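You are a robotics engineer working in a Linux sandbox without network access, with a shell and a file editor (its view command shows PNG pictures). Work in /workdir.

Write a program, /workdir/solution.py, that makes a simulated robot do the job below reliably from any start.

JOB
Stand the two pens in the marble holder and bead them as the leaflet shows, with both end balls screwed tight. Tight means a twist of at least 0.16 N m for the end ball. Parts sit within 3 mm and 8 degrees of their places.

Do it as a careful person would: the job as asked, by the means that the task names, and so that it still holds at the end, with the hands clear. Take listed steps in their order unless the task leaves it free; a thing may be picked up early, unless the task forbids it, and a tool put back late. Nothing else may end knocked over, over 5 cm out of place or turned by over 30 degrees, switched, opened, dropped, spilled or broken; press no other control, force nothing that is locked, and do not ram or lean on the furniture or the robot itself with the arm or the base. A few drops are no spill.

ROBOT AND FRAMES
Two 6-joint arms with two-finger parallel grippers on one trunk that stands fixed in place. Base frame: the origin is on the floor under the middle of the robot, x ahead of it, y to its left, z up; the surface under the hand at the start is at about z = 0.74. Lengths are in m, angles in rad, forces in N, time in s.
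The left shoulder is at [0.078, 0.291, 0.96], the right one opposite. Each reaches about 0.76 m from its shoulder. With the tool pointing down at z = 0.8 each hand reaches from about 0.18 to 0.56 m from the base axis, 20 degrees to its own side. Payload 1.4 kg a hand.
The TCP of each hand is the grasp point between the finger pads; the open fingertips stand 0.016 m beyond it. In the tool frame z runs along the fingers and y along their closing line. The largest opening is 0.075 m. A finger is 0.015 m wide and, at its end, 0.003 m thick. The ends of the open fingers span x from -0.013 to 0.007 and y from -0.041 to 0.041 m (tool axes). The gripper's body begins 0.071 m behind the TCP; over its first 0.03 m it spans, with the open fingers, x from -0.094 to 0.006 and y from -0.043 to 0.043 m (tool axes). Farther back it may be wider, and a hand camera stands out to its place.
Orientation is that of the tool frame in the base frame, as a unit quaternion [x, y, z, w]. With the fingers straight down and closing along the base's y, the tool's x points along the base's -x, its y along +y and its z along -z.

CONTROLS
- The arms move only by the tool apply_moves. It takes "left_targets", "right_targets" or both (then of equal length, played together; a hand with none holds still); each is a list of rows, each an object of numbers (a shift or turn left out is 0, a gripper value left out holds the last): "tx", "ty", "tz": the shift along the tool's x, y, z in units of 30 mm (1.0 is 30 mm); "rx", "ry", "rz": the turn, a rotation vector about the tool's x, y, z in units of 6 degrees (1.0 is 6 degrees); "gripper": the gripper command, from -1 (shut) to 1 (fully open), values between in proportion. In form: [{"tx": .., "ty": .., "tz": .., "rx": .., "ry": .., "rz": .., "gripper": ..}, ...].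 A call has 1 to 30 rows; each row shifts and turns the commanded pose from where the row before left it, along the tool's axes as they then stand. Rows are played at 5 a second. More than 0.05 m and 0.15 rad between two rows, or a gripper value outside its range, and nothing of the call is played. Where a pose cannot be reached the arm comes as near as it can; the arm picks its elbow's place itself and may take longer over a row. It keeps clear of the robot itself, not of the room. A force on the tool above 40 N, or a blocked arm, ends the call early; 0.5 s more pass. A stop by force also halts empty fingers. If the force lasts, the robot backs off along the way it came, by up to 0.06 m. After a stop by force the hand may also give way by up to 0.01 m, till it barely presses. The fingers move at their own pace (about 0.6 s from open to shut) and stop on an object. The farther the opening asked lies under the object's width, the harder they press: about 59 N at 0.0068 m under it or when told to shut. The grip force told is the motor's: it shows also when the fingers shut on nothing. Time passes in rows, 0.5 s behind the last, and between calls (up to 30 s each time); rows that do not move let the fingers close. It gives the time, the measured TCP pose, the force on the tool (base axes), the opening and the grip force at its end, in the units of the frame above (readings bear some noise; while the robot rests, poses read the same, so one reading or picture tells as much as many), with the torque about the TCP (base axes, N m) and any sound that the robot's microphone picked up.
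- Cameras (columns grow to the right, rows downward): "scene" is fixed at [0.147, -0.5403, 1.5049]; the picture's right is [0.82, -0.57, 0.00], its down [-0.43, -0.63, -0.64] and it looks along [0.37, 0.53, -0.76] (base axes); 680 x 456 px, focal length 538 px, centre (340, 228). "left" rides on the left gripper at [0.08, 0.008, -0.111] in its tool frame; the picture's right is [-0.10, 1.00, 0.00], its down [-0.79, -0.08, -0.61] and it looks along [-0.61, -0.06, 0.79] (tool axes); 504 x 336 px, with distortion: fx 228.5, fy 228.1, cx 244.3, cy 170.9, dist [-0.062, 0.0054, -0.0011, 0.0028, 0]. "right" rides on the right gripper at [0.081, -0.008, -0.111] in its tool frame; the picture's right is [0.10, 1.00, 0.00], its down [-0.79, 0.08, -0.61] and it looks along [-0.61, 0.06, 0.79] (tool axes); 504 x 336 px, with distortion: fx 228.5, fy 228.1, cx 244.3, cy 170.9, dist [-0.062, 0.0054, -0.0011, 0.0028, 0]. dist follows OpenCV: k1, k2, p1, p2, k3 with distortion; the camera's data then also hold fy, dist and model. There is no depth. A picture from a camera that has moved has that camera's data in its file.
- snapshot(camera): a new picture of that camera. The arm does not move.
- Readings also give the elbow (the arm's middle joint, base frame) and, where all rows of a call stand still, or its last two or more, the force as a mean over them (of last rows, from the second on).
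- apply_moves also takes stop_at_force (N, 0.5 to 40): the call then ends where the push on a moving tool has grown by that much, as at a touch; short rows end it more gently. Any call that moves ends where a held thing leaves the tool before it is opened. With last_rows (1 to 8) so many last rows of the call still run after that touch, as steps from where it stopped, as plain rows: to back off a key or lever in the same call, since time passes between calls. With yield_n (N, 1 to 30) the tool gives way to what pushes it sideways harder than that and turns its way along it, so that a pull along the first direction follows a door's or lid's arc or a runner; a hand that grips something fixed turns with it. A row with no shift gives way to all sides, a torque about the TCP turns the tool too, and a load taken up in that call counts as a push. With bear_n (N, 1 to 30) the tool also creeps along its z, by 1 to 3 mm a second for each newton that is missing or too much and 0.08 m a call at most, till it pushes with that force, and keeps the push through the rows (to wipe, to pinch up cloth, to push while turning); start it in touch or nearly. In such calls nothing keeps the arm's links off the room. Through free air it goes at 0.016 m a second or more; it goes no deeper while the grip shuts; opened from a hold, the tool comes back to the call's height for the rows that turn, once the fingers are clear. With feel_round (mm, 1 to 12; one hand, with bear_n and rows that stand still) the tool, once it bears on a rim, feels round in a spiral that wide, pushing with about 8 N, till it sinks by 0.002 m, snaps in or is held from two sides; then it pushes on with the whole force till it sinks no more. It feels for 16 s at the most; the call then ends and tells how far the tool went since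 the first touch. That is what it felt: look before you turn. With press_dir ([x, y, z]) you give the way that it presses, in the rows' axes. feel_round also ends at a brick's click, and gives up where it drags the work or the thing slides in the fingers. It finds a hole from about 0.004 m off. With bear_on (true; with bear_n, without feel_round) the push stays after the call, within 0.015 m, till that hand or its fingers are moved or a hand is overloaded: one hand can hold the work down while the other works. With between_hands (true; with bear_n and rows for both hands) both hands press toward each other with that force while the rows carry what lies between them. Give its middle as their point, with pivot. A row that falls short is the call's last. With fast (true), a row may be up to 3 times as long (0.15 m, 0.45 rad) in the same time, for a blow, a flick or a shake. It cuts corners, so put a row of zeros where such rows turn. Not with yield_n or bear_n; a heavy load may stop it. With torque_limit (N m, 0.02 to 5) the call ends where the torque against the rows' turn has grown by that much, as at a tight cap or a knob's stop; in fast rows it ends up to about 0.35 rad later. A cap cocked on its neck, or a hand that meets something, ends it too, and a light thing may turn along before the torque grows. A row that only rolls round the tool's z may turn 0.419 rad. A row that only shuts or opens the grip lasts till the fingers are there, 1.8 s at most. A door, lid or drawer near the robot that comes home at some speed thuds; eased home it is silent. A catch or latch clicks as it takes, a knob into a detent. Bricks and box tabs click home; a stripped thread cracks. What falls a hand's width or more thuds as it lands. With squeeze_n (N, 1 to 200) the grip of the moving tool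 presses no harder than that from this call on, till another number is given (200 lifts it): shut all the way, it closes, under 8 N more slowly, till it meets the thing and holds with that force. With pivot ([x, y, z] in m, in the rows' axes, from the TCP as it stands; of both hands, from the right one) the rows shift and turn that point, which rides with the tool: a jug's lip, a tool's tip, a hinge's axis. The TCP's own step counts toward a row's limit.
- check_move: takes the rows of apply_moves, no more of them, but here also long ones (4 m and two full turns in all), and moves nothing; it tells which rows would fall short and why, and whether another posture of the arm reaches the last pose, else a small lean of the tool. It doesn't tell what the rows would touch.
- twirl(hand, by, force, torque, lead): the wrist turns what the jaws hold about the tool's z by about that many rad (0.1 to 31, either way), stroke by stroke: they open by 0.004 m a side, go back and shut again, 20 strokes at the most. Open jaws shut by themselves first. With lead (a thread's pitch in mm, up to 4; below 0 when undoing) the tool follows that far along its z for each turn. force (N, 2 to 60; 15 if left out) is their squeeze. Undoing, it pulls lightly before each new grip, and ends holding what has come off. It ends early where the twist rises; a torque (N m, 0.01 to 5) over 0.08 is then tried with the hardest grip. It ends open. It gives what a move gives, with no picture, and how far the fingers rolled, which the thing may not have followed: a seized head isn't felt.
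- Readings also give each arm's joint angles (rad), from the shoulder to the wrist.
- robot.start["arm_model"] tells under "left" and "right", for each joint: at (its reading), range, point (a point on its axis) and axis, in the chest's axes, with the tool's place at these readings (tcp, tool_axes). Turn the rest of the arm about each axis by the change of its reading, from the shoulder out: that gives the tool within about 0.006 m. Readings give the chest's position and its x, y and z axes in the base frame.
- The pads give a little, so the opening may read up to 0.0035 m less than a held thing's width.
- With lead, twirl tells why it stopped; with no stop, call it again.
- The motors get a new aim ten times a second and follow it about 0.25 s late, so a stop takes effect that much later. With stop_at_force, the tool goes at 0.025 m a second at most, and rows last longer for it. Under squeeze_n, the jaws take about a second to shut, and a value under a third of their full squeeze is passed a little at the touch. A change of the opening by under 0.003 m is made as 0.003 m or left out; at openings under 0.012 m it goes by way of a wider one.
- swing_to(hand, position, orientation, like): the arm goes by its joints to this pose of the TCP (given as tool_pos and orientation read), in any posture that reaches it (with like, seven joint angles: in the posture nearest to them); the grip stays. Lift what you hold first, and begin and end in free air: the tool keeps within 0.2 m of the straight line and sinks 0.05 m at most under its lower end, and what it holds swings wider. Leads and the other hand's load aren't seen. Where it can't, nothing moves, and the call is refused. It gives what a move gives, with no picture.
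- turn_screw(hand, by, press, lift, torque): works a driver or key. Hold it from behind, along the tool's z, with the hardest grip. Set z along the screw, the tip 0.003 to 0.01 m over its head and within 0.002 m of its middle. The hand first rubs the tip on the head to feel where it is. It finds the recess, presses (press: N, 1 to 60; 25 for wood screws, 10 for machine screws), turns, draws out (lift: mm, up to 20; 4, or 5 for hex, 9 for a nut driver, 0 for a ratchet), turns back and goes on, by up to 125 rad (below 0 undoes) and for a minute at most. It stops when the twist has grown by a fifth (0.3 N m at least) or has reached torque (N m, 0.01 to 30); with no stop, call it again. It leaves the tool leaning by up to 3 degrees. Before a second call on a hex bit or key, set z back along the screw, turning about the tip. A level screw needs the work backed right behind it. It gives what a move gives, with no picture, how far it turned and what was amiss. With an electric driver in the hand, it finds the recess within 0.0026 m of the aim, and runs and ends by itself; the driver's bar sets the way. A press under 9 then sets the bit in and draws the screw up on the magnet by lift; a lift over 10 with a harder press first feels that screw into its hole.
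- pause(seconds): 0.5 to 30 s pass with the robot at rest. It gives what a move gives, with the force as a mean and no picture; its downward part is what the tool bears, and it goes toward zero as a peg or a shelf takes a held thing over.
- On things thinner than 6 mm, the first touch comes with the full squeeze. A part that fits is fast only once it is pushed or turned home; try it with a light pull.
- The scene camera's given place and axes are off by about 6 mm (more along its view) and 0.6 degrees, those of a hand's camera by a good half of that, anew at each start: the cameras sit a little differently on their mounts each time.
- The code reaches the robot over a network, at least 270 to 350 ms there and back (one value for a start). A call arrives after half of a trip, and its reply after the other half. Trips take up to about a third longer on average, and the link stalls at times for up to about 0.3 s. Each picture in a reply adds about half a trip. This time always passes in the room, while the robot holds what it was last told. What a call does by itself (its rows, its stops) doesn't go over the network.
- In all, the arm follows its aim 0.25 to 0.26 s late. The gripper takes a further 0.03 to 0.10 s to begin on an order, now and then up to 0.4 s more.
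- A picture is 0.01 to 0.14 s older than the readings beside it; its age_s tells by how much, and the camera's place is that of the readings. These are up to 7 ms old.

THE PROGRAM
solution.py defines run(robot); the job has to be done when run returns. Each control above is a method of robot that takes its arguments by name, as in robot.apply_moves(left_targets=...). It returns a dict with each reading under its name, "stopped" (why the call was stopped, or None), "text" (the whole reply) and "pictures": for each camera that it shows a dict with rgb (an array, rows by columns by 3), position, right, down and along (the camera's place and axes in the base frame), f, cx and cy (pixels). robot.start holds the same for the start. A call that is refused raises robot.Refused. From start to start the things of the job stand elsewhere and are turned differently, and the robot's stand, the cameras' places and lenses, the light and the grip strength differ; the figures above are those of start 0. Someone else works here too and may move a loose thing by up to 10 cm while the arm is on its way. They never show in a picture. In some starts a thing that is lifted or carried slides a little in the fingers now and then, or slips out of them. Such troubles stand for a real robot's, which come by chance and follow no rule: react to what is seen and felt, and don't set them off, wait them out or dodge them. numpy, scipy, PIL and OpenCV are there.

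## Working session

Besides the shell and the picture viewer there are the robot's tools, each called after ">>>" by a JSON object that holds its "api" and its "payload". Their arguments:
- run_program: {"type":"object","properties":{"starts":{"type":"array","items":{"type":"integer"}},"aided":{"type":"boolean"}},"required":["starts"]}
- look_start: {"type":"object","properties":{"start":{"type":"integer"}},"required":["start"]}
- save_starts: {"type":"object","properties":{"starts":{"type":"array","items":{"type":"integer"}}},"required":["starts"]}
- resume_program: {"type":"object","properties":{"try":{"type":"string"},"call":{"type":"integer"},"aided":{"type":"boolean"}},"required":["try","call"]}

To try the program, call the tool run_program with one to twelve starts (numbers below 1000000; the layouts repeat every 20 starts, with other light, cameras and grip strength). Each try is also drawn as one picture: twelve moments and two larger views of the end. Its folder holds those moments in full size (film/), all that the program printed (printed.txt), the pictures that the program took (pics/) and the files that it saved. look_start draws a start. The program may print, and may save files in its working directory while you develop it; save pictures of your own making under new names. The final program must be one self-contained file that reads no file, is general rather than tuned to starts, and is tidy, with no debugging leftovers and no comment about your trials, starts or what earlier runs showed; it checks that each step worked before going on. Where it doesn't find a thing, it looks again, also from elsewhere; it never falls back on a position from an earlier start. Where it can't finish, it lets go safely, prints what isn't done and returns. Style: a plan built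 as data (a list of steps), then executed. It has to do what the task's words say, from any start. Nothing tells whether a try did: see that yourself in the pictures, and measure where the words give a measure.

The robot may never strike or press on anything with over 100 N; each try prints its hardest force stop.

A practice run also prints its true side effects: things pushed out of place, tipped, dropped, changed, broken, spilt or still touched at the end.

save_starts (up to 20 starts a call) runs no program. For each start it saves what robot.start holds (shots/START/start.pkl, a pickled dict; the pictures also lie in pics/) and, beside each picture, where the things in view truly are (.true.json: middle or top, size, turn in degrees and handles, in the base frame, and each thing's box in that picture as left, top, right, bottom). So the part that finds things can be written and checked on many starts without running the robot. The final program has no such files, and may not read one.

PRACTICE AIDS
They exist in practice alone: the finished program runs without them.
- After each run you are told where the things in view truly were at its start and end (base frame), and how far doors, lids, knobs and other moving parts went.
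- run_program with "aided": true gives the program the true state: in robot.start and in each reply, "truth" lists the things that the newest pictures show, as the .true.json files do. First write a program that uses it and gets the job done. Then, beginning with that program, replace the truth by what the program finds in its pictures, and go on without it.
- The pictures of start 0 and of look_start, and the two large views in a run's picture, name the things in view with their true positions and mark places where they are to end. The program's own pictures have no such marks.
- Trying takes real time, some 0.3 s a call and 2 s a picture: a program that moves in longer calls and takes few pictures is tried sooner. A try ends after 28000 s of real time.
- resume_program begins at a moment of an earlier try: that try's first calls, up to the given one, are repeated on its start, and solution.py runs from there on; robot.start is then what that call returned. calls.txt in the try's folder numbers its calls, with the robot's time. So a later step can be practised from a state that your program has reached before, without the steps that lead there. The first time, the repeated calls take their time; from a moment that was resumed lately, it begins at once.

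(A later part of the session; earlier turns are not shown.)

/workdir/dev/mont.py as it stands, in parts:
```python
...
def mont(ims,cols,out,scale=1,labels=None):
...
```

>>> {"api": "run_program", "payload": {"starts": [221,222,224,225,227,229,230,233,236,238]}}

```text
start 221: the program ran to its end; ended at 2029 s after 1103 calls; force stops 0; side effects: none; picture: runs/054_start221/film.png
truly, at the start (base frame, m): marble pen holder middle [0.445, 0.016, 0.768], turned 82.0 degrees; beadable pen middle [0.277, 0.068, 0.758], turned 179.0 degrees; round bead middle [0.521, 0.038, 0.748], turned -33.0 degrees; disc bead middle [0.346, 0.259, 0.759], turned -92.0 degrees; melon bead middle [0.229, -0.011, 0.748], turned -112.0 degrees; disc bead middle [0.315, -0.092, 0.759], turned -90.0 degrees; round bead middle [0.233, 0.23, 0.748], turned 178.0 degrees; beadable pen middle [0.331, 0.066, 0.758], turned -1.0 degrees; round bead middle [0.4, 0.167, 0.748], turned 136.0 degrees; hexagon bead middle [0.275, -0.05, 0.748], turned 103.0 degrees; barrel bead middle [0.389, 0.261, 0.758], turned 26.0 degrees; hexagon bead middle [0.497, -0.192, 0.748], turned -109.0 degrees; end ball middle [0.265, 0.329, 0.749], turned 145.0 degrees; end ball middle [0.379, -0.059, 0.747], turned 176.0 degrees; letter tile middle [0.328, -0.44, 0.769], turned -90.0 degrees; letter tile middle [0.282, -0.44, 0.769], turned -90.0 degrees
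truly, at the end (base frame, m): marble pen holder middle [0.446, 0.017, 0.768], turned 81.0 degrees; beadable pen middle [0.451, 0.052, 0.827], turned -73.0 degrees; round bead middle [0.451, 0.051, 0.844], turned -37.0 degrees; disc bead middle [0.451, 0.051, 0.88], turned -56.0 degrees; melon bead middle [0.451, 0.051, 0.868], turned -143.0 degrees; disc bead middle [0.451, 0.051, 0.856], turned -27.0 degrees; round bead middle [0.451, 0.051, 0.892], turned 152.0 degrees; beadable pen middle [0.44, -0.02, 0.827], turned -35.0 degrees; round bead middle [0.44, -0.021, 0.844], turned 157.0 degrees; hexagon bead middle [0.44, -0.021, 0.86], turned 107.0 degrees; barrel bead middle [0.44, -0.021, 0.876], turned -59.0 degrees; hexagon bead middle [0.44, -0.022, 0.892], turned 35.0 degrees; end ball middle [0.441, -0.023, 0.909], turned -169.0 degrees; end ball middle [0.451, 0.051, 0.909], turned 151.0 degrees; letter tile middle [0.282, -0.44, 0.769], turned -90.0 degrees; letter tile middle [0.328, -0.44, 0.769], turned -90.0 degrees
Trouble: the brown barrel is no longer where it was.
Both pens stand beaded in the holder, with their end balls tight.

start 222: the program ran to its end; ended at 1961 s after 1045 calls; force stops 0; side effects: none; picture: runs/054_start222/film.png
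truly, at the start (base frame, m): marble pen holder middle [0.446, -0.008, 0.768], turned -56.0 degrees; beadable pen middle [0.213, 0.014, 0.758], turned 173.0 degrees; round bead middle [0.395, -0.191, 0.758], turned 79.0 degrees; disc bead middle [0.299, 0.244, 0.759], turned -89.0 degrees; melon bead middle [0.328, -0.277, 0.748], turned 38.0 degrees; disc bead middle [0.198, -0.154, 0.759], turned -87.0 degrees; round bead middle [0.481, 0.111, 0.748], turned 39.0 degrees; beadable pen middle [0.267, 0.007, 0.758], turned -6.0 degrees; round bead middle [0.203, 0.238, 0.748], turned -104.0 degrees; hexagon bead middle [0.419, -0.273, 0.748], turned 58.0 degrees; barrel bead middle [0.336, 0.119, 0.748], turned -174.0 degrees; hexagon bead middle [0.257, -0.173, 0.758], turned -90.0 degrees; end ball middle [0.416, 0.181, 0.759], turned 121.0 degrees; end ball middle [0.332, -0.084, 0.749], turned 70.0 degrees; bead board middle [0.33, 0.217, 0.751], turned -89.0 degrees; spare bead middle [0.24, 0.187, 0.763], turned -89.0 degrees
truly, at the end (base frame, m): marble pen holder middle [0.446, -0.009, 0.768], turned -56.0 degrees; beadable pen middle [0.427, 0.02, 0.827], turned 8.0 degrees; round bead middle [0.428, 0.019, 0.892], turned 114.0 degrees; disc bead middle [0.428, 0.019, 0.88], turned -61.0 degrees; melon bead middle [0.428, 0.019, 0.868], turned 136.0 degrees; disc bead middle [0.428, 0.019, 0.856], turned 13.0 degrees; round bead middle [0.428, 0.02, 0.844], turned 65.0 degrees; beadable pen middle [0.467, -0.039, 0.827], turned -13.0 degrees; round bead middle [0.467, -0.039, 0.844], turned 154.0 degrees; hexagon bead middle [0.468, -0.039, 0.86], turned 155.0 degrees; barrel bead middle [0.468, -0.039, 0.876], turned -137.0 degrees; hexagon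 bead middle [0.468, -0.039, 0.892], turned -155.0 degrees; end ball middle [0.468, -0.038, 0.909], turned 75.0 degrees; end ball middle [0.429, 0.019, 0.909], turned 113.0 degrees; letter tile middle [0.324, -0.49, 0.769], turned -90.0 degrees; letter tile middle [0.37, -0.49, 0.769], turned -90.0 degrees
Trouble: the teal round is out of reach.
Both pens stand beaded in the holder, with their end balls tight.

start 224: the program ran to its end; ended at 1942 s after 1007 calls; force stops 0; side effects: none; picture: runs/054_start224/film.png
truly, at the start (base frame, m): marble pen holder middle [0.512, -0.012, 0.768], turned 0.0 degrees; beadable pen middle [0.293, 0.068, 0.758], turned 177.0 degrees; round bead middle [0.353, -0.198, 0.748], turned -20.0 degrees; disc bead middle [0.432, 0.288, 0.759], turned -102.0 degrees; melon bead middle [0.379, -0.05, 0.748], turned 95.0 degrees; disc bead middle [0.315, -0.092, 0.759], turned -90.0 degrees; round bead middle [0.519, 0.131, 0.748], turned -138.0 degrees; beadable pen middle [0.346, 0.064, 0.758], turned -3.0 degrees; round bead middle [0.428, 0.091, 0.748], turned 48.0 degrees; hexagon bead middle [0.416, -0.239, 0.748], turned -102.0 degrees; barrel bead middle [0.235, 0.304, 0.748], turned 162.0 degrees; hexagon bead middle [0.539, 0.07, 0.748], turned 65.0 degrees; end ball middle [0.383, 0.275, 0.759], turned 157.0 degrees; end ball middle [0.533, -0.132, 0.749], turned -117.0 degrees; letter tile middle [0.282, -0.44, 0.769], turned -90.0 degrees; letter tile middle [0.328, -0.44, 0.769], turned -90.0 degrees
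truly, at the end (base frame, m): marble pen holder middle [0.512, -0.01, 0.768], turned 2.0 degrees; beadable pen middle [0.549, -0.01, 0.827], turned -60.0 degrees; round bead middle [0.551, -0.01, 0.892], turned 52.0 degrees; disc bead middle [0.551, -0.01, 0.88], turned -79.0 degrees; melon bead middle [0.551, -0.01, 0.868], turned 149.0 degrees; disc bead middle [0.551, -0.01, 0.856], turned 14.0 degrees; round bead middle [0.55, -0.01, 0.844], turned -89.0 degrees; beadable pen middle [0.476, -0.012, 0.827], turned -73.0 degrees; round bead middle [0.476, -0.012, 0.844], turned 135.0 degrees; hexagon bead middle [0.476, -0.012, 0.86], turned 15.0 degrees; barrel bead middle [0.477, -0.013, 0.876], turned -147.0 degrees; hexagon bead middle [0.476, -0.013, 0.892], turned 127.0 degrees; end ball middle [0.476, -0.012, 0.909], turned -158.0 degrees; end ball middle [0.551, -0.01, 0.909], turned -101.0 degrees; letter tile middle [0.282, -0.44, 0.769], turned -90.0 degrees; letter tile middle [0.328, -0.44, 0.769], turned -90.0 degrees
Both pens stand beaded in the holder, with their end balls tight.

start 225: the program ran to its end; ended at 2255 s after 1157 calls; force stops 0; side effects: none; picture: runs/054_start225/film.png
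truly, at the start (base frame, m): marble pen holder middle [0.501, -0.267, 0.768], turned -37.0 degrees; beadable pen middle [0.375, 0.088, 0.758], turned -180.0 degrees; round bead middle [0.616, -0.143, 0.748], turned 125.0 degrees; disc bead middle [0.51, 0.272, 0.759], turned -85.0 degrees; melon bead middle [0.284, -0.12, 0.748], turned 59.0 degrees; disc bead middle [0.367, -0.092, 0.759], turned -91.0 degrees; round bead middle [0.47, 0.252, 0.758], turned 41.0 degrees; beadable pen middle [0.429, 0.088, 0.758], turned 0.0 degrees; round bead middle [0.596, 0.155, 0.748], turned 102.0 degrees; hexagon bead middle [0.444, -0.038, 0.748], turned -112.0 degrees; barrel bead middle [0.564, 0.298, 0.758], turned -65.0 degrees; hexagon bead middle [0.272, -0.136, 0.749], turned 69.0 degrees; end ball middle [0.669, 0.264, 0.749], turned -33.0 degrees; end ball middle [0.298, -0.077, 0.749], turned 105.0 degrees; letter tile middle [0.332, -0.44, 0.769], turned -90.0 degrees; letter tile middle [0.378, -0.44, 0.769], turned -90.0 degrees
truly, at the end (base frame, m): marble pen holder middle [0.473, -0.267, 0.768], turned -25.0 degrees; beadable pen middle [0.441, -0.252, 0.827], turned -77.0 degrees; round bead middle [0.441, -0.253, 0.844], turned -144.0 degrees; disc bead middle [0.441, -0.252, 0.88], turned -59.0 degrees; melon bead middle [0.441, -0.252, 0.868], turned 60.0 degrees; disc bead middle [0.441, -0.252, 0.856], turned 16.0 degrees; round bead middle [0.441, -0.252, 0.892], turned 48.0 degrees; beadable pen middle [0.505, -0.282, 0.827], turned -68.0 degrees; round bead middle [0.505, -0.282, 0.844], turned 59.0 degrees; hexagon bead middle [0.505, -0.282, 0.86], turned -5.0 degrees; barrel bead middle [0.505, -0.282, 0.876], turned -36.0 degrees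; hexagon bead middle [0.505, -0.282, 0.892], turned -101.0 degrees; end ball middle [0.505, -0.282, 0.909], turned -93.0 degrees; end ball middle [0.441, -0.252, 0.909], turned 136.0 degrees; letter tile middle [0.332, -0.44, 0.769], turned -90.0 degrees; letter tile middle [0.378, -0.44, 0.769], turned -90.0 degrees
Both pens stand beaded in the holder, with their end balls tight.

start 227: the program ran to its end; ended at 2128 s after 1135 calls; force stops 0; side effects: none; picture: runs/054_start227/film.png
truly, at the start (base frame, m): marble pen holder middle [0.54, -0.057, 0.768], turned 178.0 degrees; beadable pen middle [0.343, 0.009, 0.758], turned -179.0 degrees; round bead middle [0.438, -0.238, 0.748], turned 175.0 degrees; disc bead middle [0.425, 0.219, 0.759], turned -87.0 degrees; melon bead middle [0.443, -0.014, 0.748], turned 42.0 degrees; disc bead middle [0.375, -0.131, 0.759], turned -93.0 degrees; round bead middle [0.512, 0.277, 0.748], turned 91.0 degrees; beadable pen middle [0.397, 0.009, 0.758], turned 1.0 degrees; round bead middle [0.412, 0.278, 0.748], turned 172.0 degrees; hexagon bead middle [0.306, -0.035, 0.748], turned 136.0 degrees; barrel bead middle [0.559, 0.064, 0.748], turned -127.0 degrees; hexagon bead middle [0.399, -0.284, 0.748], turned 70.0 degrees; end ball middle [0.556, 0.107, 0.749], turned -130.0 degrees; end ball middle [0.565, 0.006, 0.749], turned -115.0 degrees; spare bead middle [0.368, 0.159, 0.763], turned -87.0 degrees; bead board middle [0.456, 0.192, 0.751], turned -87.0 degrees
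truly, at the end (base frame, m): marble pen holder middle [0.54, -0.057, 0.768], turned 178.0 degrees; beadable pen middle [0.504, -0.056, 0.827], turned -36.0 degrees; round bead middle [0.504, -0.057, 0.844], turned -60.0 degrees; disc bead middle [0.504, -0.057, 0.88], turned -79.0 degrees; melon bead middle [0.504, -0.057, 0.868], turned 132.0 degrees; disc bead middle [0.504, -0.057, 0.856], turned 12.0 degrees; round bead middle [0.505, -0.057, 0.892], turned 129.0 degrees; beadable pen middle [0.575, -0.059, 0.827], turned -36.0 degrees; round bead middle [0.575, -0.058, 0.844], turned 177.0 degrees; hexagon bead middle [0.575, -0.059, 0.86], turned 135.0 degrees; barrel bead middle [0.575, -0.059, 0.876], turned -79.0 degrees; hexagon bead middle [0.575, -0.059, 0.892], turned -175.0 degrees; end ball middle [0.575, -0.059, 0.909], turned -98.0 degrees; end ball middle [0.505, -0.057, 0.909], turned -107.0 degrees; letter tile middle [0.332, -0.49, 0.769], turned -90.0 degrees; letter tile middle [0.378, -0.49, 0.769], turned -90.0 degrees
Trouble: the left arm stopped in row 3 (left hand): the held thing left the tool; the commanded pose is now the measured one.
Trouble: the gold pen keeps turning in the fingers.
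Both pens stand beaded in the holder, with their end balls tight.

start 229: the program ran to its end; ended at 629 s after 301 calls; force stops 0; side effects: none; picture: runs/054_start229/film.png
truly, at the start (base frame, m): marble pen holder middle [0.381, 0.04, 0.768], turned -77.0 degrees; beadable pen middle [0.238, -0.005, 0.758], turned -175.0 degrees; round bead middle [0.331, -0.297, 0.748], turned -131.0 degrees; disc bead middle [0.325, 0.218, 0.759], turned -90.0 degrees; melon bead middle [0.194, -0.133, 0.748], turned -151.0 degrees; disc bead middle [0.264, -0.163, 0.759], turned -90.0 degrees; round bead middle [0.36, 0.27, 0.748], turned -108.0 degrees; beadable pen middle [0.291, -0.001, 0.758], turned 5.0 degrees; round bead middle [0.438, 0.184, 0.758], turned -54.0 degrees; hexagon bead middle [0.195, -0.047, 0.748], turned -151.0 degrees; barrel bead middle [0.221, 0.138, 0.748], turned -94.0 degrees; hexagon bead middle [0.402, -0.096, 0.748], turned 161.0 degrees; end ball middle [0.424, 0.259, 0.749], turned -52.0 degrees; end ball middle [0.462, 0.058, 0.749], turned 151.0 degrees; pen rest middle [0.262, 0.026, 0.747], turned -86.0 degrees; spare bead middle [0.265, 0.162, 0.763], turned -90.0 degrees
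truly, at the end (base frame, m): marble pen holder middle [0.381, 0.04, 0.768], turned -77.0 degrees; beadable pen middle [0.287, 0.101, 0.746], turned -63.0 degrees; round bead middle [0.331, -0.297, 0.748], turned -131.0 degrees; disc bead middle [0.325, 0.218, 0.759], turned -90.0 degrees; melon bead middle [0.194, -0.133, 0.748], turned -151.0 degrees; disc bead middle [0.264, -0.163, 0.759], turned -90.0 degrees; round bead middle [0.36, 0.27, 0.748], turned -108.0 degrees; beadable pen middle [0.294, -0.001, 0.758], turned 5.0 degrees; round bead middle [0.438, 0.185, 0.758], turned -54.0 degrees; hexagon bead middle [0.195, -0.047, 0.748], turned -151.0 degrees; barrel bead middle [0.221, 0.138, 0.748], turned -94.0 degrees; hexagon bead middle [0.402, -0.096, 0.748], turned 161.0 degrees; end ball middle [0.424, 0.259, 0.749], turned -52.0 degrees; end ball middle [0.462, 0.058, 0.749], turned 151.0 degrees; letter tile middle [0.278, -0.49, 0.769], turned -90.0 degrees; letter tile middle [0.232, -0.49, 0.769], turned -90.0 degrees
Trouble: the gold pen does not stand in the holder.
Trouble: the gold pen is out of reach.
Trouble: the gold pen is out of reach.
Trouble: the gold pen is out of reach.
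Trouble: the gold pen is out of reach.
Trouble: the left arm falls short.
Trouble: the left arm falls short.
Trouble: the left arm falls short.
Not done: stand the gold pen in the holder; stand the purple pen in the holder; thread bead 1 of the gold pen (pink round); thread bead 2 of the gold pen (white disc); thread bead 3 of the gold pen (green melon); thread bead 4 of the gold pen (white disc); thread bead 5 of the gold pen (pink round); thread bead 1 of the purple pen (teal round); thread bead 2 of the purple pen (yellow hexagon); thread bead 3 of the purple pen (brown barrel); thread bead 4 of the purple pen (orange hexagon); set an end ball on the gold pen; screw the gold pen's end ball tight; set an end ball on the purple pen; screw the purple pen's end ball tight; see that both pens look as in the leaflet.

start 230: the program ran to its end; ended at 2055 s after 1040 calls; force stops 0; side effects: none; picture: runs/054_start230/film.png
truly, at the start (base frame, m): marble pen holder middle [0.432, -0.02, 0.768], turned 4.0 degrees; beadable pen middle [0.204, -0.029, 0.758], turned 178.0 degrees; round bead middle [0.422, -0.303, 0.748], turned 30.0 degrees; disc bead middle [0.325, 0.168, 0.759], turned -90.0 degrees; melon bead middle [0.226, -0.216, 0.748], turned -161.0 degrees; disc bead middle [0.265, -0.192, 0.759], turned -90.0 degrees; round bead middle [0.176, 0.082, 0.748], turned -117.0 degrees; beadable pen middle [0.258, -0.031, 0.758], turned -2.0 degrees; round bead middle [0.433, 0.235, 0.748], turned 136.0 degrees; hexagon bead middle [0.214, -0.153, 0.748], turned -88.0 degrees; barrel bead middle [0.463, 0.071, 0.748], turned -39.0 degrees; hexagon bead middle [0.406, -0.255, 0.758], turned 53.0 degrees; end ball middle [0.306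, 0.201, 0.749], turned 134.0 degrees; end ball middle [0.389, -0.145, 0.749], turned -56.0 degrees; spare bead middle [0.265, 0.112, 0.763], turned -90.0 degrees; bead board middle [0.355, 0.14, 0.751], turned -90.0 degrees
truly, at the end (base frame, m): marble pen holder middle [0.433, -0.019, 0.768], turned 4.0 degrees; beadable pen middle [0.469, -0.018, 0.827], turned 3.0 degrees; round bead middle [0.47, -0.019, 0.892], turned 140.0 degrees; disc bead middle [0.47, -0.018, 0.856], turned -85.0 degrees; melon bead middle [0.47, -0.019, 0.868], turned -69.0 degrees; disc bead middle [0.47, -0.019, 0.88], turned -11.0 degrees; round bead middle [0.47, -0.018, 0.844], turned 15.0 degrees; beadable pen middle [0.398, -0.022, 0.827], turned -55.0 degrees; end ball middle [0.47, -0.019, 0.909], turned -7.0 degrees; letter tile middle [0.324, -0.54, 0.769], turned -90.0 degrees; letter tile middle [0.37, -0.54, 0.769], turned -90.0 degrees; tile holder middle [0.325, -0.54, 0.751], turned -90.0 degrees; letter tile middle [0.416, -0.54, 0.769], turned -90.0 degrees; bead board middle [0.355, -0.22, 0.751], turned -90.0 degrees; spare bead middle [0.445, -0.192, 0.763], turned -90.0 degrees; spare bead middle [0.265, 0.112, 0.763], turned -90.0 degrees
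Both pens stand beaded in the holder, with their end balls tight.

start 233: the program ran to its end; ended at 2023 s after 1062 calls; force stops 0; side effects: none; picture: runs/054_start233/film.png
truly, at the start (base frame, m): marble pen holder middle [0.452, 0.067, 0.768], turned 178.0 degrees; beadable pen middle [0.293, 0.059, 0.758], turned -179.0 degrees; round bead middle [0.232, 0.106, 0.748], turned -140.0 degrees; disc bead middle [0.383, 0.243, 0.759], turned -86.0 degrees; melon bead middle [0.427, -0.222, 0.748], turned -156.0 degrees; disc bead middle [0.305, -0.103, 0.759], turned -91.0 degrees; round bead middle [0.539, 0.241, 0.748], turned 119.0 degrees; beadable pen middle [0.347, 0.059, 0.758], turned 1.0 degrees; round bead middle [0.511, 0.158, 0.748], turned -41.0 degrees; hexagon bead middle [0.501, -0.177, 0.758], turned 87.0 degrees; barrel bead middle [0.227, 0.269, 0.748], turned -106.0 degrees; hexagon bead middle [0.259, -0.052, 0.748], turned -8.0 degrees; end ball middle [0.405, 0.307, 0.749], turned -155.0 degrees; end ball middle [0.397, -0.006, 0.749], turned 166.0 degrees; spare bead middle [0.327, 0.183, 0.763], turned -86.0 degrees; bead board middle [0.415, 0.217, 0.751], turned -86.0 degrees
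truly, at the end (base frame, m): marble pen holder middle [0.452, 0.067, 0.768], turned 178.0 degrees; beadable pen middle [0.416, 0.07, 0.827], turned -59.0 degrees; round bead middle [0.417, 0.071, 0.892], turned -130.0 degrees; disc bead middle [0.417, 0.071, 0.856], turned 0.0 degrees; melon bead middle [0.417, 0.071, 0.868], turned -5.0 degrees; disc bead middle [0.417, 0.071, 0.88], turned 37.0 degrees; round bead middle [0.417, 0.07, 0.844], turned 72.0 degrees; beadable pen middle [0.487, 0.066, 0.827], turned -44.0 degrees; round bead middle [0.487, 0.067, 0.844], turned -17.0 degrees; hexagon bead middle [0.487, 0.066, 0.86], turned -152.0 degrees; barrel bead middle [0.487, 0.066, 0.876], turned 169.0 degrees; hexagon bead middle [0.487, 0.066, 0.892], turned 55.0 degrees; end ball middle [0.487, 0.066, 0.909], turned 119.0 degrees; end ball middle [0.417, 0.072, 0.909], turned 55.0 degrees; letter tile middle [0.282, -0.44, 0.769], turned -90.0 degrees; letter tile middle [0.328, -0.44, 0.769], turned -90.0 degrees
Both pens stand beaded in the holder, with their end balls tight.

start 236: the program ran to its end; ended at 2240 s after 1222 calls; force stops 0; side effects: none; picture: runs/054_start236/film.png
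truly, at the start (base frame, m): marble pen holder middle [0.572, 0.026, 0.768], turned -92.0 degrees; beadable pen middle [0.393, 0.059, 0.758], turned -179.0 degrees; round bead middle [0.346, -0.01, 0.748], turned -81.0 degrees; disc bead middle [0.489, 0.273, 0.759], turned -91.0 degrees; melon bead middle [0.624, 0.127, 0.748], turned -147.0 degrees; disc bead middle [0.445, -0.091, 0.759], turned -94.0 degrees; round bead middle [0.527, 0.282, 0.758], turned 160.0 degrees; beadable pen middle [0.447, 0.059, 0.758], turned 1.0 degrees; round bead middle [0.332, 0.18, 0.748], turned -27.0 degrees; hexagon bead middle [0.378, -0.052, 0.748], turned -80.0 degrees; barrel bead middle [0.478, 0.159, 0.748], turned 45.0 degrees; hexagon bead middle [0.445, -0.233, 0.748], turned -169.0 degrees; end ball middle [0.436, 0.329, 0.749], turned 74.0 degrees; end ball middle [0.636, 0.032, 0.749], turned -165.0 degrees; letter tile middle [0.382, -0.44, 0.769], turned -90.0 degrees; letter tile middle [0.428, -0.44, 0.769], turned -90.0 degrees
truly, at the end (base frame, m): marble pen holder middle [0.55, 0.023, 0.768], turned -77.0 degrees; beadable pen middle [0.542, 0.056, 0.827], turned -73.0 degrees; round bead middle [0.542, 0.056, 0.844], turned -29.0 degrees; disc bead middle [0.541, 0.055, 0.88], turned -74.0 degrees; melon bead middle [0.541, 0.055, 0.868], turned 178.0 degrees; disc bead middle [0.542, 0.056, 0.856], turned -69.0 degrees; round bead middle [0.541, 0.055, 0.892], turned 150.0 degrees; beadable pen middle [0.558, -0.014, 0.827], turned -45.0 degrees; round bead middle [0.558, -0.014, 0.844], turned 7.0 degrees; hexagon bead middle [0.558, -0.015, 0.86], turned -52.0 degrees; barrel bead middle [0.557, -0.015, 0.876], turned 82.0 degrees; hexagon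 bead middle [0.557, -0.015, 0.892], turned -44.0 degrees; end ball middle [0.558, -0.016, 0.909], turned 79.0 degrees; end ball middle [0.542, 0.054, 0.909], turned 47.0 degrees; letter tile middle [0.382, -0.44, 0.769], turned -90.0 degrees; letter tile middle [0.428, -0.44, 0.769], turned -90.0 degrees
Both pens stand beaded in the holder, with their end balls tight.

start 238: the program ran to its end; ended at 2240 s after 1186 calls; force stops 0; side effects: none; picture: runs/054_start238/film.png
truly, at the start (base frame, m): marble pen holder middle [0.509, -0.056, 0.768], turned -80.0 degrees; beadable pen middle [0.329, -0.032, 0.758], turned 166.0 degrees; round bead middle [0.434, -0.022, 0.748], turned -16.0 degrees; disc bead middle [0.425, 0.168, 0.759], turned -90.0 degrees; melon bead middle [0.399, -0.293, 0.748], turned 117.0 degrees; disc bead middle [0.327, -0.173, 0.759], turned -88.0 degrees; round bead middle [0.5, 0.056, 0.748], turned 28.0 degrees; beadable pen middle [0.381, -0.045, 0.758], turned -13.0 degrees; round bead middle [0.486, 0.228, 0.748], turned -40.0 degrees; hexagon bead middle [0.465, -0.313, 0.748], turned 48.0 degrees; barrel bead middle [0.519, 0.107, 0.758], turned -102.0 degrees; hexagon bead middle [0.436, -0.196, 0.758], turned -9.0 degrees; end ball middle [0.471, 0.201, 0.747], turned -1.0 degrees; end ball middle [0.582, -0.076, 0.749], turned 76.0 degrees; spare bead middle [0.365, 0.112, 0.763], turned -90.0 degrees; pen rest middle [0.362, -0.011, 0.747], turned -104.0 degrees
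truly, at the end (base frame, m): marble pen holder middle [0.508, -0.057, 0.768], turned -78.0 degrees; beadable pen middle [0.501, -0.023, 0.827], turned -75.0 degrees; round bead middle [0.501, -0.023, 0.844], turned 100.0 degrees; disc bead middle [0.5, -0.024, 0.88], turned -48.0 degrees; melon bead middle [0.501, -0.023, 0.868], turned -102.0 degrees; disc bead middle [0.501, -0.023, 0.856], turned 40.0 degrees; round bead middle [0.501, -0.024, 0.892], turned 90.0 degrees; beadable pen middle [0.516, -0.093, 0.827], turned -35.0 degrees; round bead middle [0.517, -0.093, 0.844], turned 5.0 degrees; hexagon bead middle [0.517, -0.093, 0.86], turned 177.0 degrees; barrel bead middle [0.518, -0.093, 0.876], turned -138.0 degrees; hexagon bead middle [0.518, -0.093, 0.892], turned 99.0 degrees; end ball middle [0.518, -0.094, 0.909], turned -112.0 degrees; end ball middle [0.501, -0.024, 0.909], turned -12.0 degrees; letter tile middle [0.332, -0.54, 0.769], turned -90.0 degrees; letter tile middle [0.378, -0.54, 0.769], turned -90.0 degrees
Both pens stand beaded in the holder, with their end balls tight.
```

View /workdir/runs/054_start230/film.png

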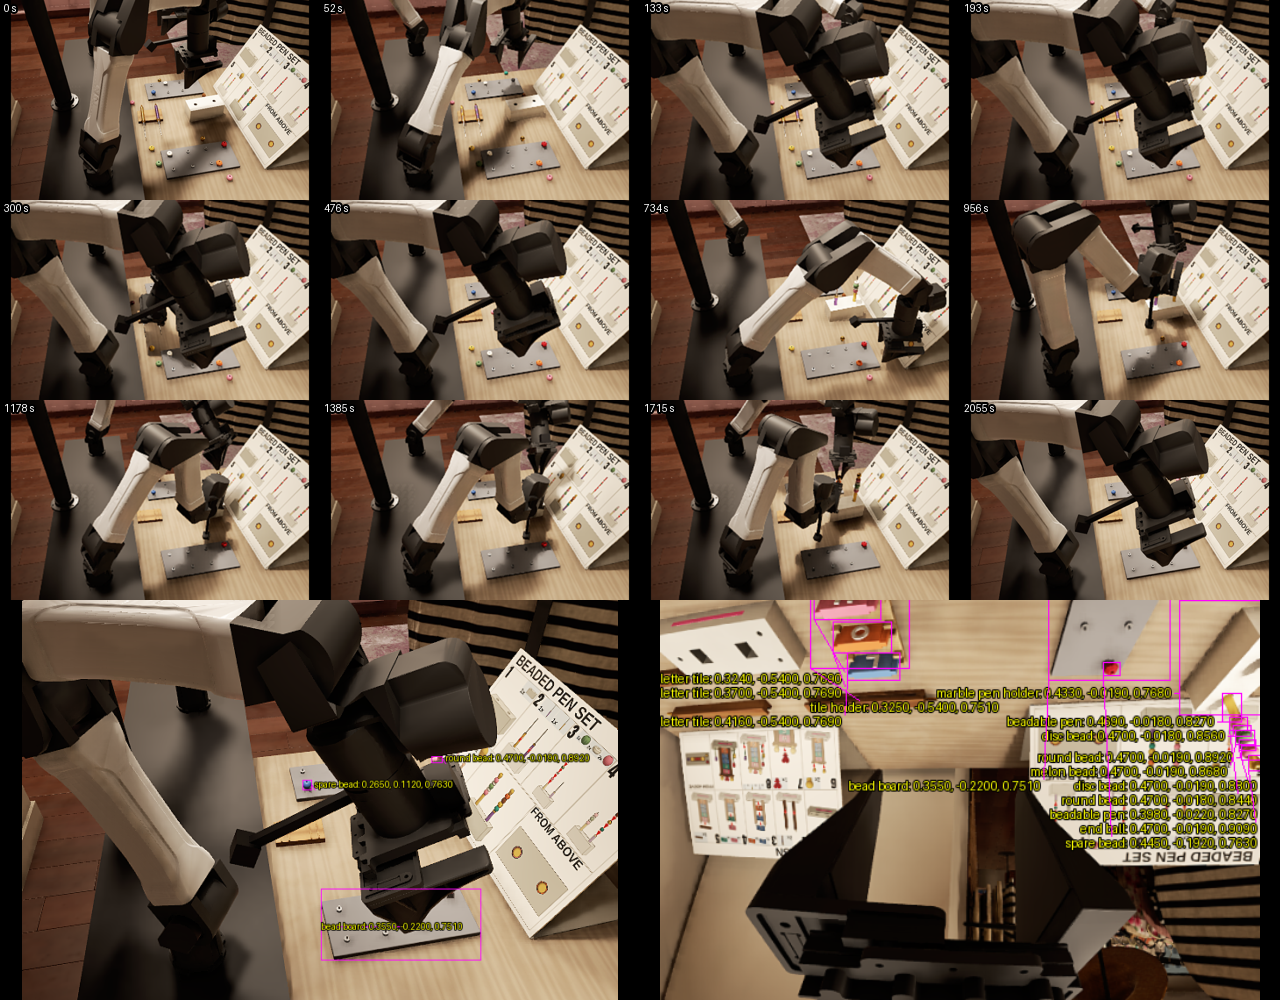

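View /workdir/runs/054_start229/film.png

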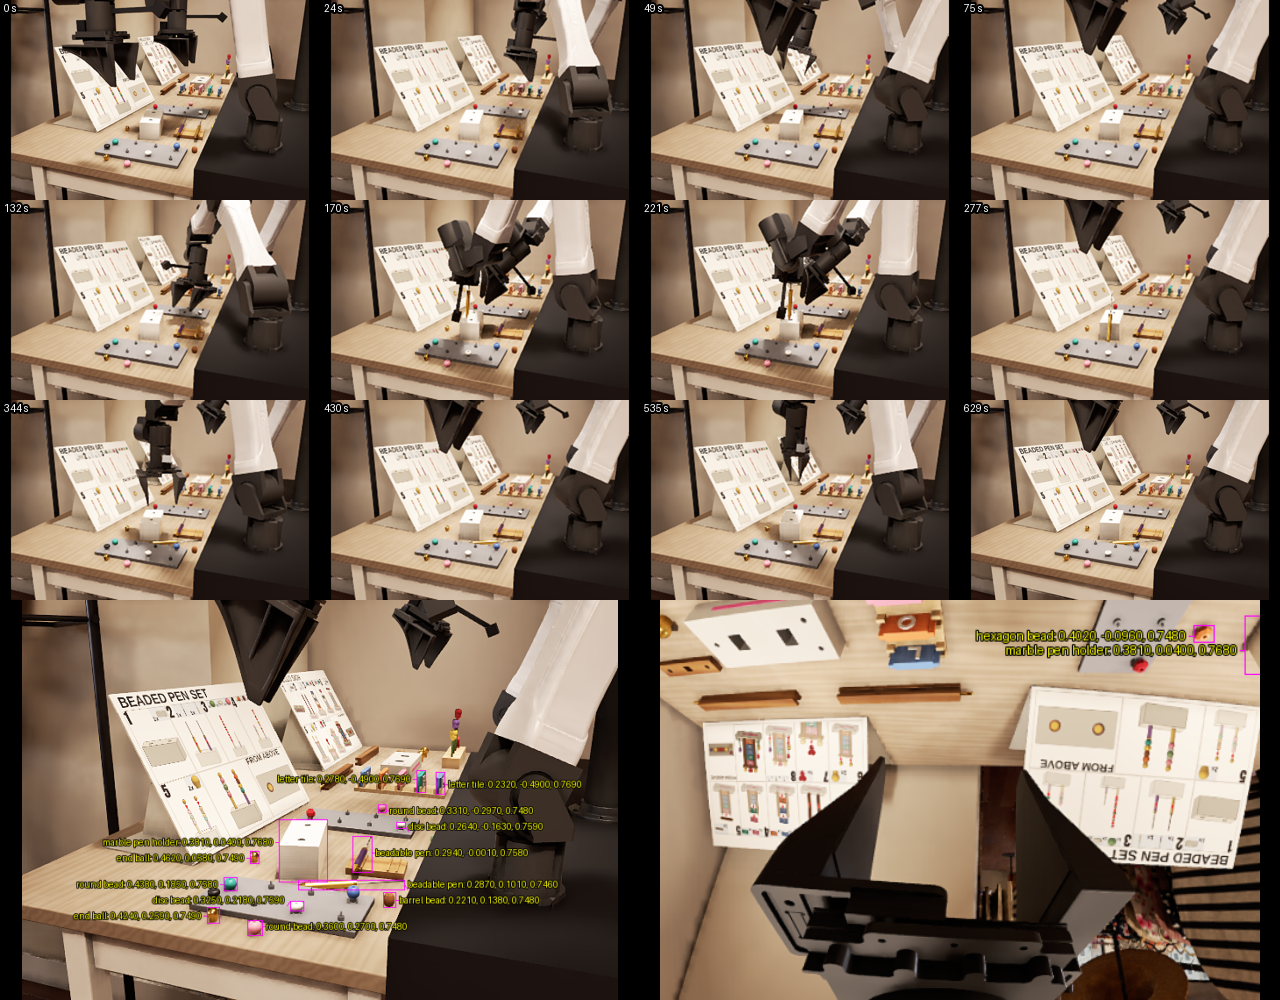

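```bash
cd /workdir/runs/054_start229; ls; ls pics | wc -l; cut -c1-150 calls.txt | sed -n 55,135p
```

```text
calls.txt
film
film.png
pics
printed.txt
solution.py
216
55 131.9 s apply_moves
56 132.2 s snapshot
57 136.3 s apply_moves
58 136.6 s snapshot
59 138.6 s apply_moves
60 141.5 s apply_moves
61 142.5 s apply_moves
62 142.8 s snapshot
63 145.5 s apply_moves
64 145.8 s snapshot
65 147.9 s apply_moves
66 149.1 s apply_moves
67 150.6 s apply_moves
68 152.1 s apply_moves
69 159.4 s apply_moves
70 160.4 s apply_moves
71 164.9 s apply_moves
72 165.2 s snapshot
73 167.2 s apply_moves
74 167.5 s snapshot
75 169.7 s apply_moves
76 170.9 s apply_moves
77 171.9 s apply_moves
78 173.8 s apply_moves
79 174.1 s snapshot
80 175.3 s apply_moves
81 177.4 s apply_moves
82 178.7 s apply_moves
83 179.7 s apply_moves
84 181.5 s apply_moves
85 181.8 s snapshot
86 183.1 s apply_moves
87 183.4 s snapshot
88 184.6 s apply_moves
89 186.8 s apply_moves
90 187.8 s apply_moves
91 188.9 s apply_moves
92 190.7 s apply_moves
93 191.0 s snapshot
94 192.3 s apply_moves
95 192.6 s snapshot
96 193.9 s apply_moves
97 194.9 s apply_moves
98 197.0 s apply_moves
99 198.3 s apply_moves
100 199.3 s apply_moves
101 201.0 s apply_moves
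102 201.4 s snapshot
103 202.6 s apply_moves
104 202.9 s snapshot
105 204.2 s apply_moves
106 205.2 s apply_moves
107 205.5 s snapshot
108 206.7 s apply_moves
109 207.8 s apply_moves
110 210.0 s apply_moves
111 211.5 s apply_moves
112 212.5 s apply_moves
113 214.3 s apply_moves
114 214.6 s snapshot
115 215.8 s apply_moves
116 216.2 s snapshot
117 217.6 s apply_moves
118 218.6 s apply_moves
119 218.9 s snapshot
120 220.2 s apply_moves
121 221.2 s apply_moves
122 224.5 s apply_moves
123 226.2 s apply_moves
124 228.2 s apply_moves
125 228.5 s snapshot
126 232.7 s apply_moves
127 235.3 s apply_moves
128 235.6 s snapshot
129 239.1 s apply_moves
130 242.8 s apply_moves
131 244.2 s apply_moves
132 244.5 s snapshot
133 248.4 s apply_moves
134 253.3 s apply_moves
135 253.6 s snapshot
```

```bash
cd /workdir/dev; cat pics.py; ls ../runs/054_start230/pics | tail -6; ls ../runs/054_start229/pics | sed -n 40,100p | grep png | tr '\n' ' '; tail -8 ../runs/054_start230/calls.txt
```

```text
"pics.py out cols scale run:call[,call..] ...: montage of logged snapshots, turned upright"
import sys,cv2; from mont import mont; from devlog import records
import numpy as np,glob,os
ims=[];lab=[]
for a in sys.argv[4:]:
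    run,calls=a.split(':'); run=os.path.basename(glob.glob('/workdir/runs/'+run+'*')[0]); calls=[int(c) for c in calls.split(',')]
    first=int(open(f'/workdir/runs/{run}/notes.txt').readline().split()[0])
    for i,(n,k,r) in enumerate(records(run)):
        if i+first in calls and n=='snapshot': ims.append(np.ascontiguousarray(r['pictures'][k['camera']]['rgb'][::-1,::-1,::-1])); lab.append(f"{run} {i+first} {k['camera']}")
mont(ims,int(sys.argv[2]),'/workdir/tmp/'+sys.argv[1],float(sys.argv[3]),lab)
953_left.json
953_left.png
955_left.json
955_left.png
957_left.json
957_left.png
047_right.png 049_right.png 052_right.png 054_right.png 059_left.png 061_left.png 065_right.png 069_left.png 072_left.png 074_left.png 079_left.png 081_left.png 091_right.png 093_right.png 099_right.png 106_right.png 108_right.png 115_right.png 117_right.png 125_right.png 127_right.png 130_right.png 138_right.png 140_right.png 143_right.png 150_right.png 154_right.png 158_left.png 162_right.png 166_left.png 170_left.png 1033 2044.3 s snapshot
1034 2045.0 s snapshot
1035 2047.0 s apply_moves
1036 2047.3 s snapshot
1037 2049.6 s apply_moves
1038 2049.9 s snapshot
1039 2051.7 s pause
1040 2055.1 s apply_moves
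```

```bash
cd /workdir/dev; cat > shots.py <<'E'
"shots.py run cols scale first last: montage of a try's saved pictures by their index in the folder's order"
import sys,cv2,glob,os; from mont import mont; import numpy as np
run=glob.glob('/workdir/runs/'+sys.argv[1]+'*')[0]
fs=sorted(glob.glob(run+'/pics/*.png'),key=lambda f:int(os.path.basename(f).split('_')[0]))
print(len(fs))
if ',' in sys.argv[4]: want=[int(x) for x in sys.argv[4].split(',') if x]; fs=[f for f in fs if int(os.path.basename(f).split('_')[0]) in want]
else: fs=fs[int(sys.argv[4]):int(sys.argv[5]) or None]
mont([np.ascontiguousarray(cv2.imread(f)[::-1,::-1]) for f in fs],int(sys.argv[2]),'/workdir/tmp/a.png',float(sys.argv[3]),[os.path.basename(f) for f in fs])
E
python3 shots.py 054_start230 2 1 -4 0; cp ../tmp/a.png ../tmp/b.png; ls ../runs/054_start229/pics | grep png | tr '\n' ' '; cat ../runs/054_start229/pics/059_left.json
```

```text
246
000_left.png 000_right.png 000_scene.png 005_left.png 008_left.png 010_left.png 013_left.png 015_left.png 018_left.png 020_left.png 023_left.png 025_left.png 028_left.png 032_right.png 034_right.png 037_right.png 039_right.png 042_right.png 044_right.png 047_right.png 049_right.png 052_right.png 054_right.png 059_left.png 061_left.png 065_right.png 069_left.png 072_left.png 074_left.png 079_left.png 081_left.png 091_right.png 093_right.png 099_right.png 106_right.png 108_right.png 115_right.png 117_right.png 125_right.png 127_right.png 130_right.png 138_right.png 140_right.png 143_right.png 150_right.png 154_right.png 158_left.png 162_right.png 166_left.png 170_left.png 172_left.png 176_right.png 179_left.png 182_left.png 185_right.png 189_left.png 191_left.png 193_left.png 195_left.png 197_left.png 200_left.png 202_left.png 204_left.png 206_left.png 208_left.png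 212_right.png 215_left.png 218_left.png 220_left.png 224_left.png 226_left.png 230_right.png 233_left.png 235_left.png 238_left.png 242_left.png 244_left.png 247_right.png 251_left.png 253_left.png 255_left.png 259_left.png 262_left.png 265_right.png 268_left.png 270_left.png 273_left.png 277_left.png 279_left.png 282_right.png 284_right.png 287_right.png 290_left.png 294_left.png 301_left.png 303_left.png 306_right.png 309_left.png 311_left.png 314_left.png 318_left.png 324_left.png 326_left.png 330_right.png 332_right.png 334_right.png 337_left.png 341_left.png {"position": [0.3076, 0.1612, 1.0078], "right": [0.8986, 0.4386, 0.0102], "down": [0.2147, -0.4601, 0.8615], "along": [0.3825, -0.772, -0.5076], "f": 228.5, "cx": 244.3, "cy": 170.9, "fy": 228.1, "dist": [-0.062, 0.0054, -0.0011, 0.0028, 0], "model": "radial", "age_s": 0.048}
```

View /workdir/tmp/b.png

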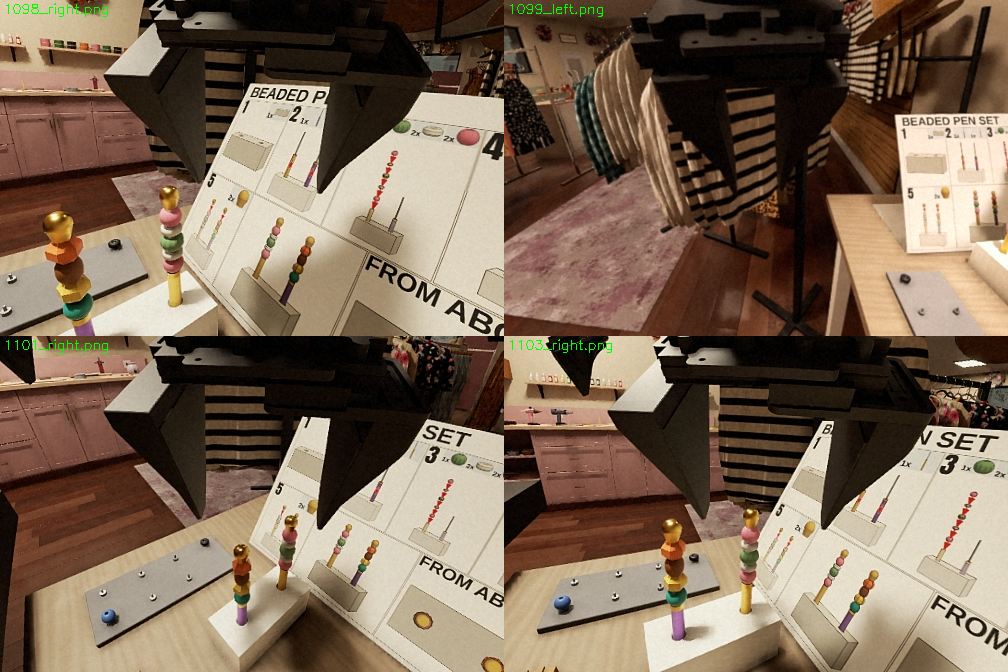

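```bash
cd /workdir/dev; python3 shots.py 054_start229 3 1 79,81,91,93,99,106,108,115,117,125,127,130,138,140,143,150,154,158
```

```text
108
```

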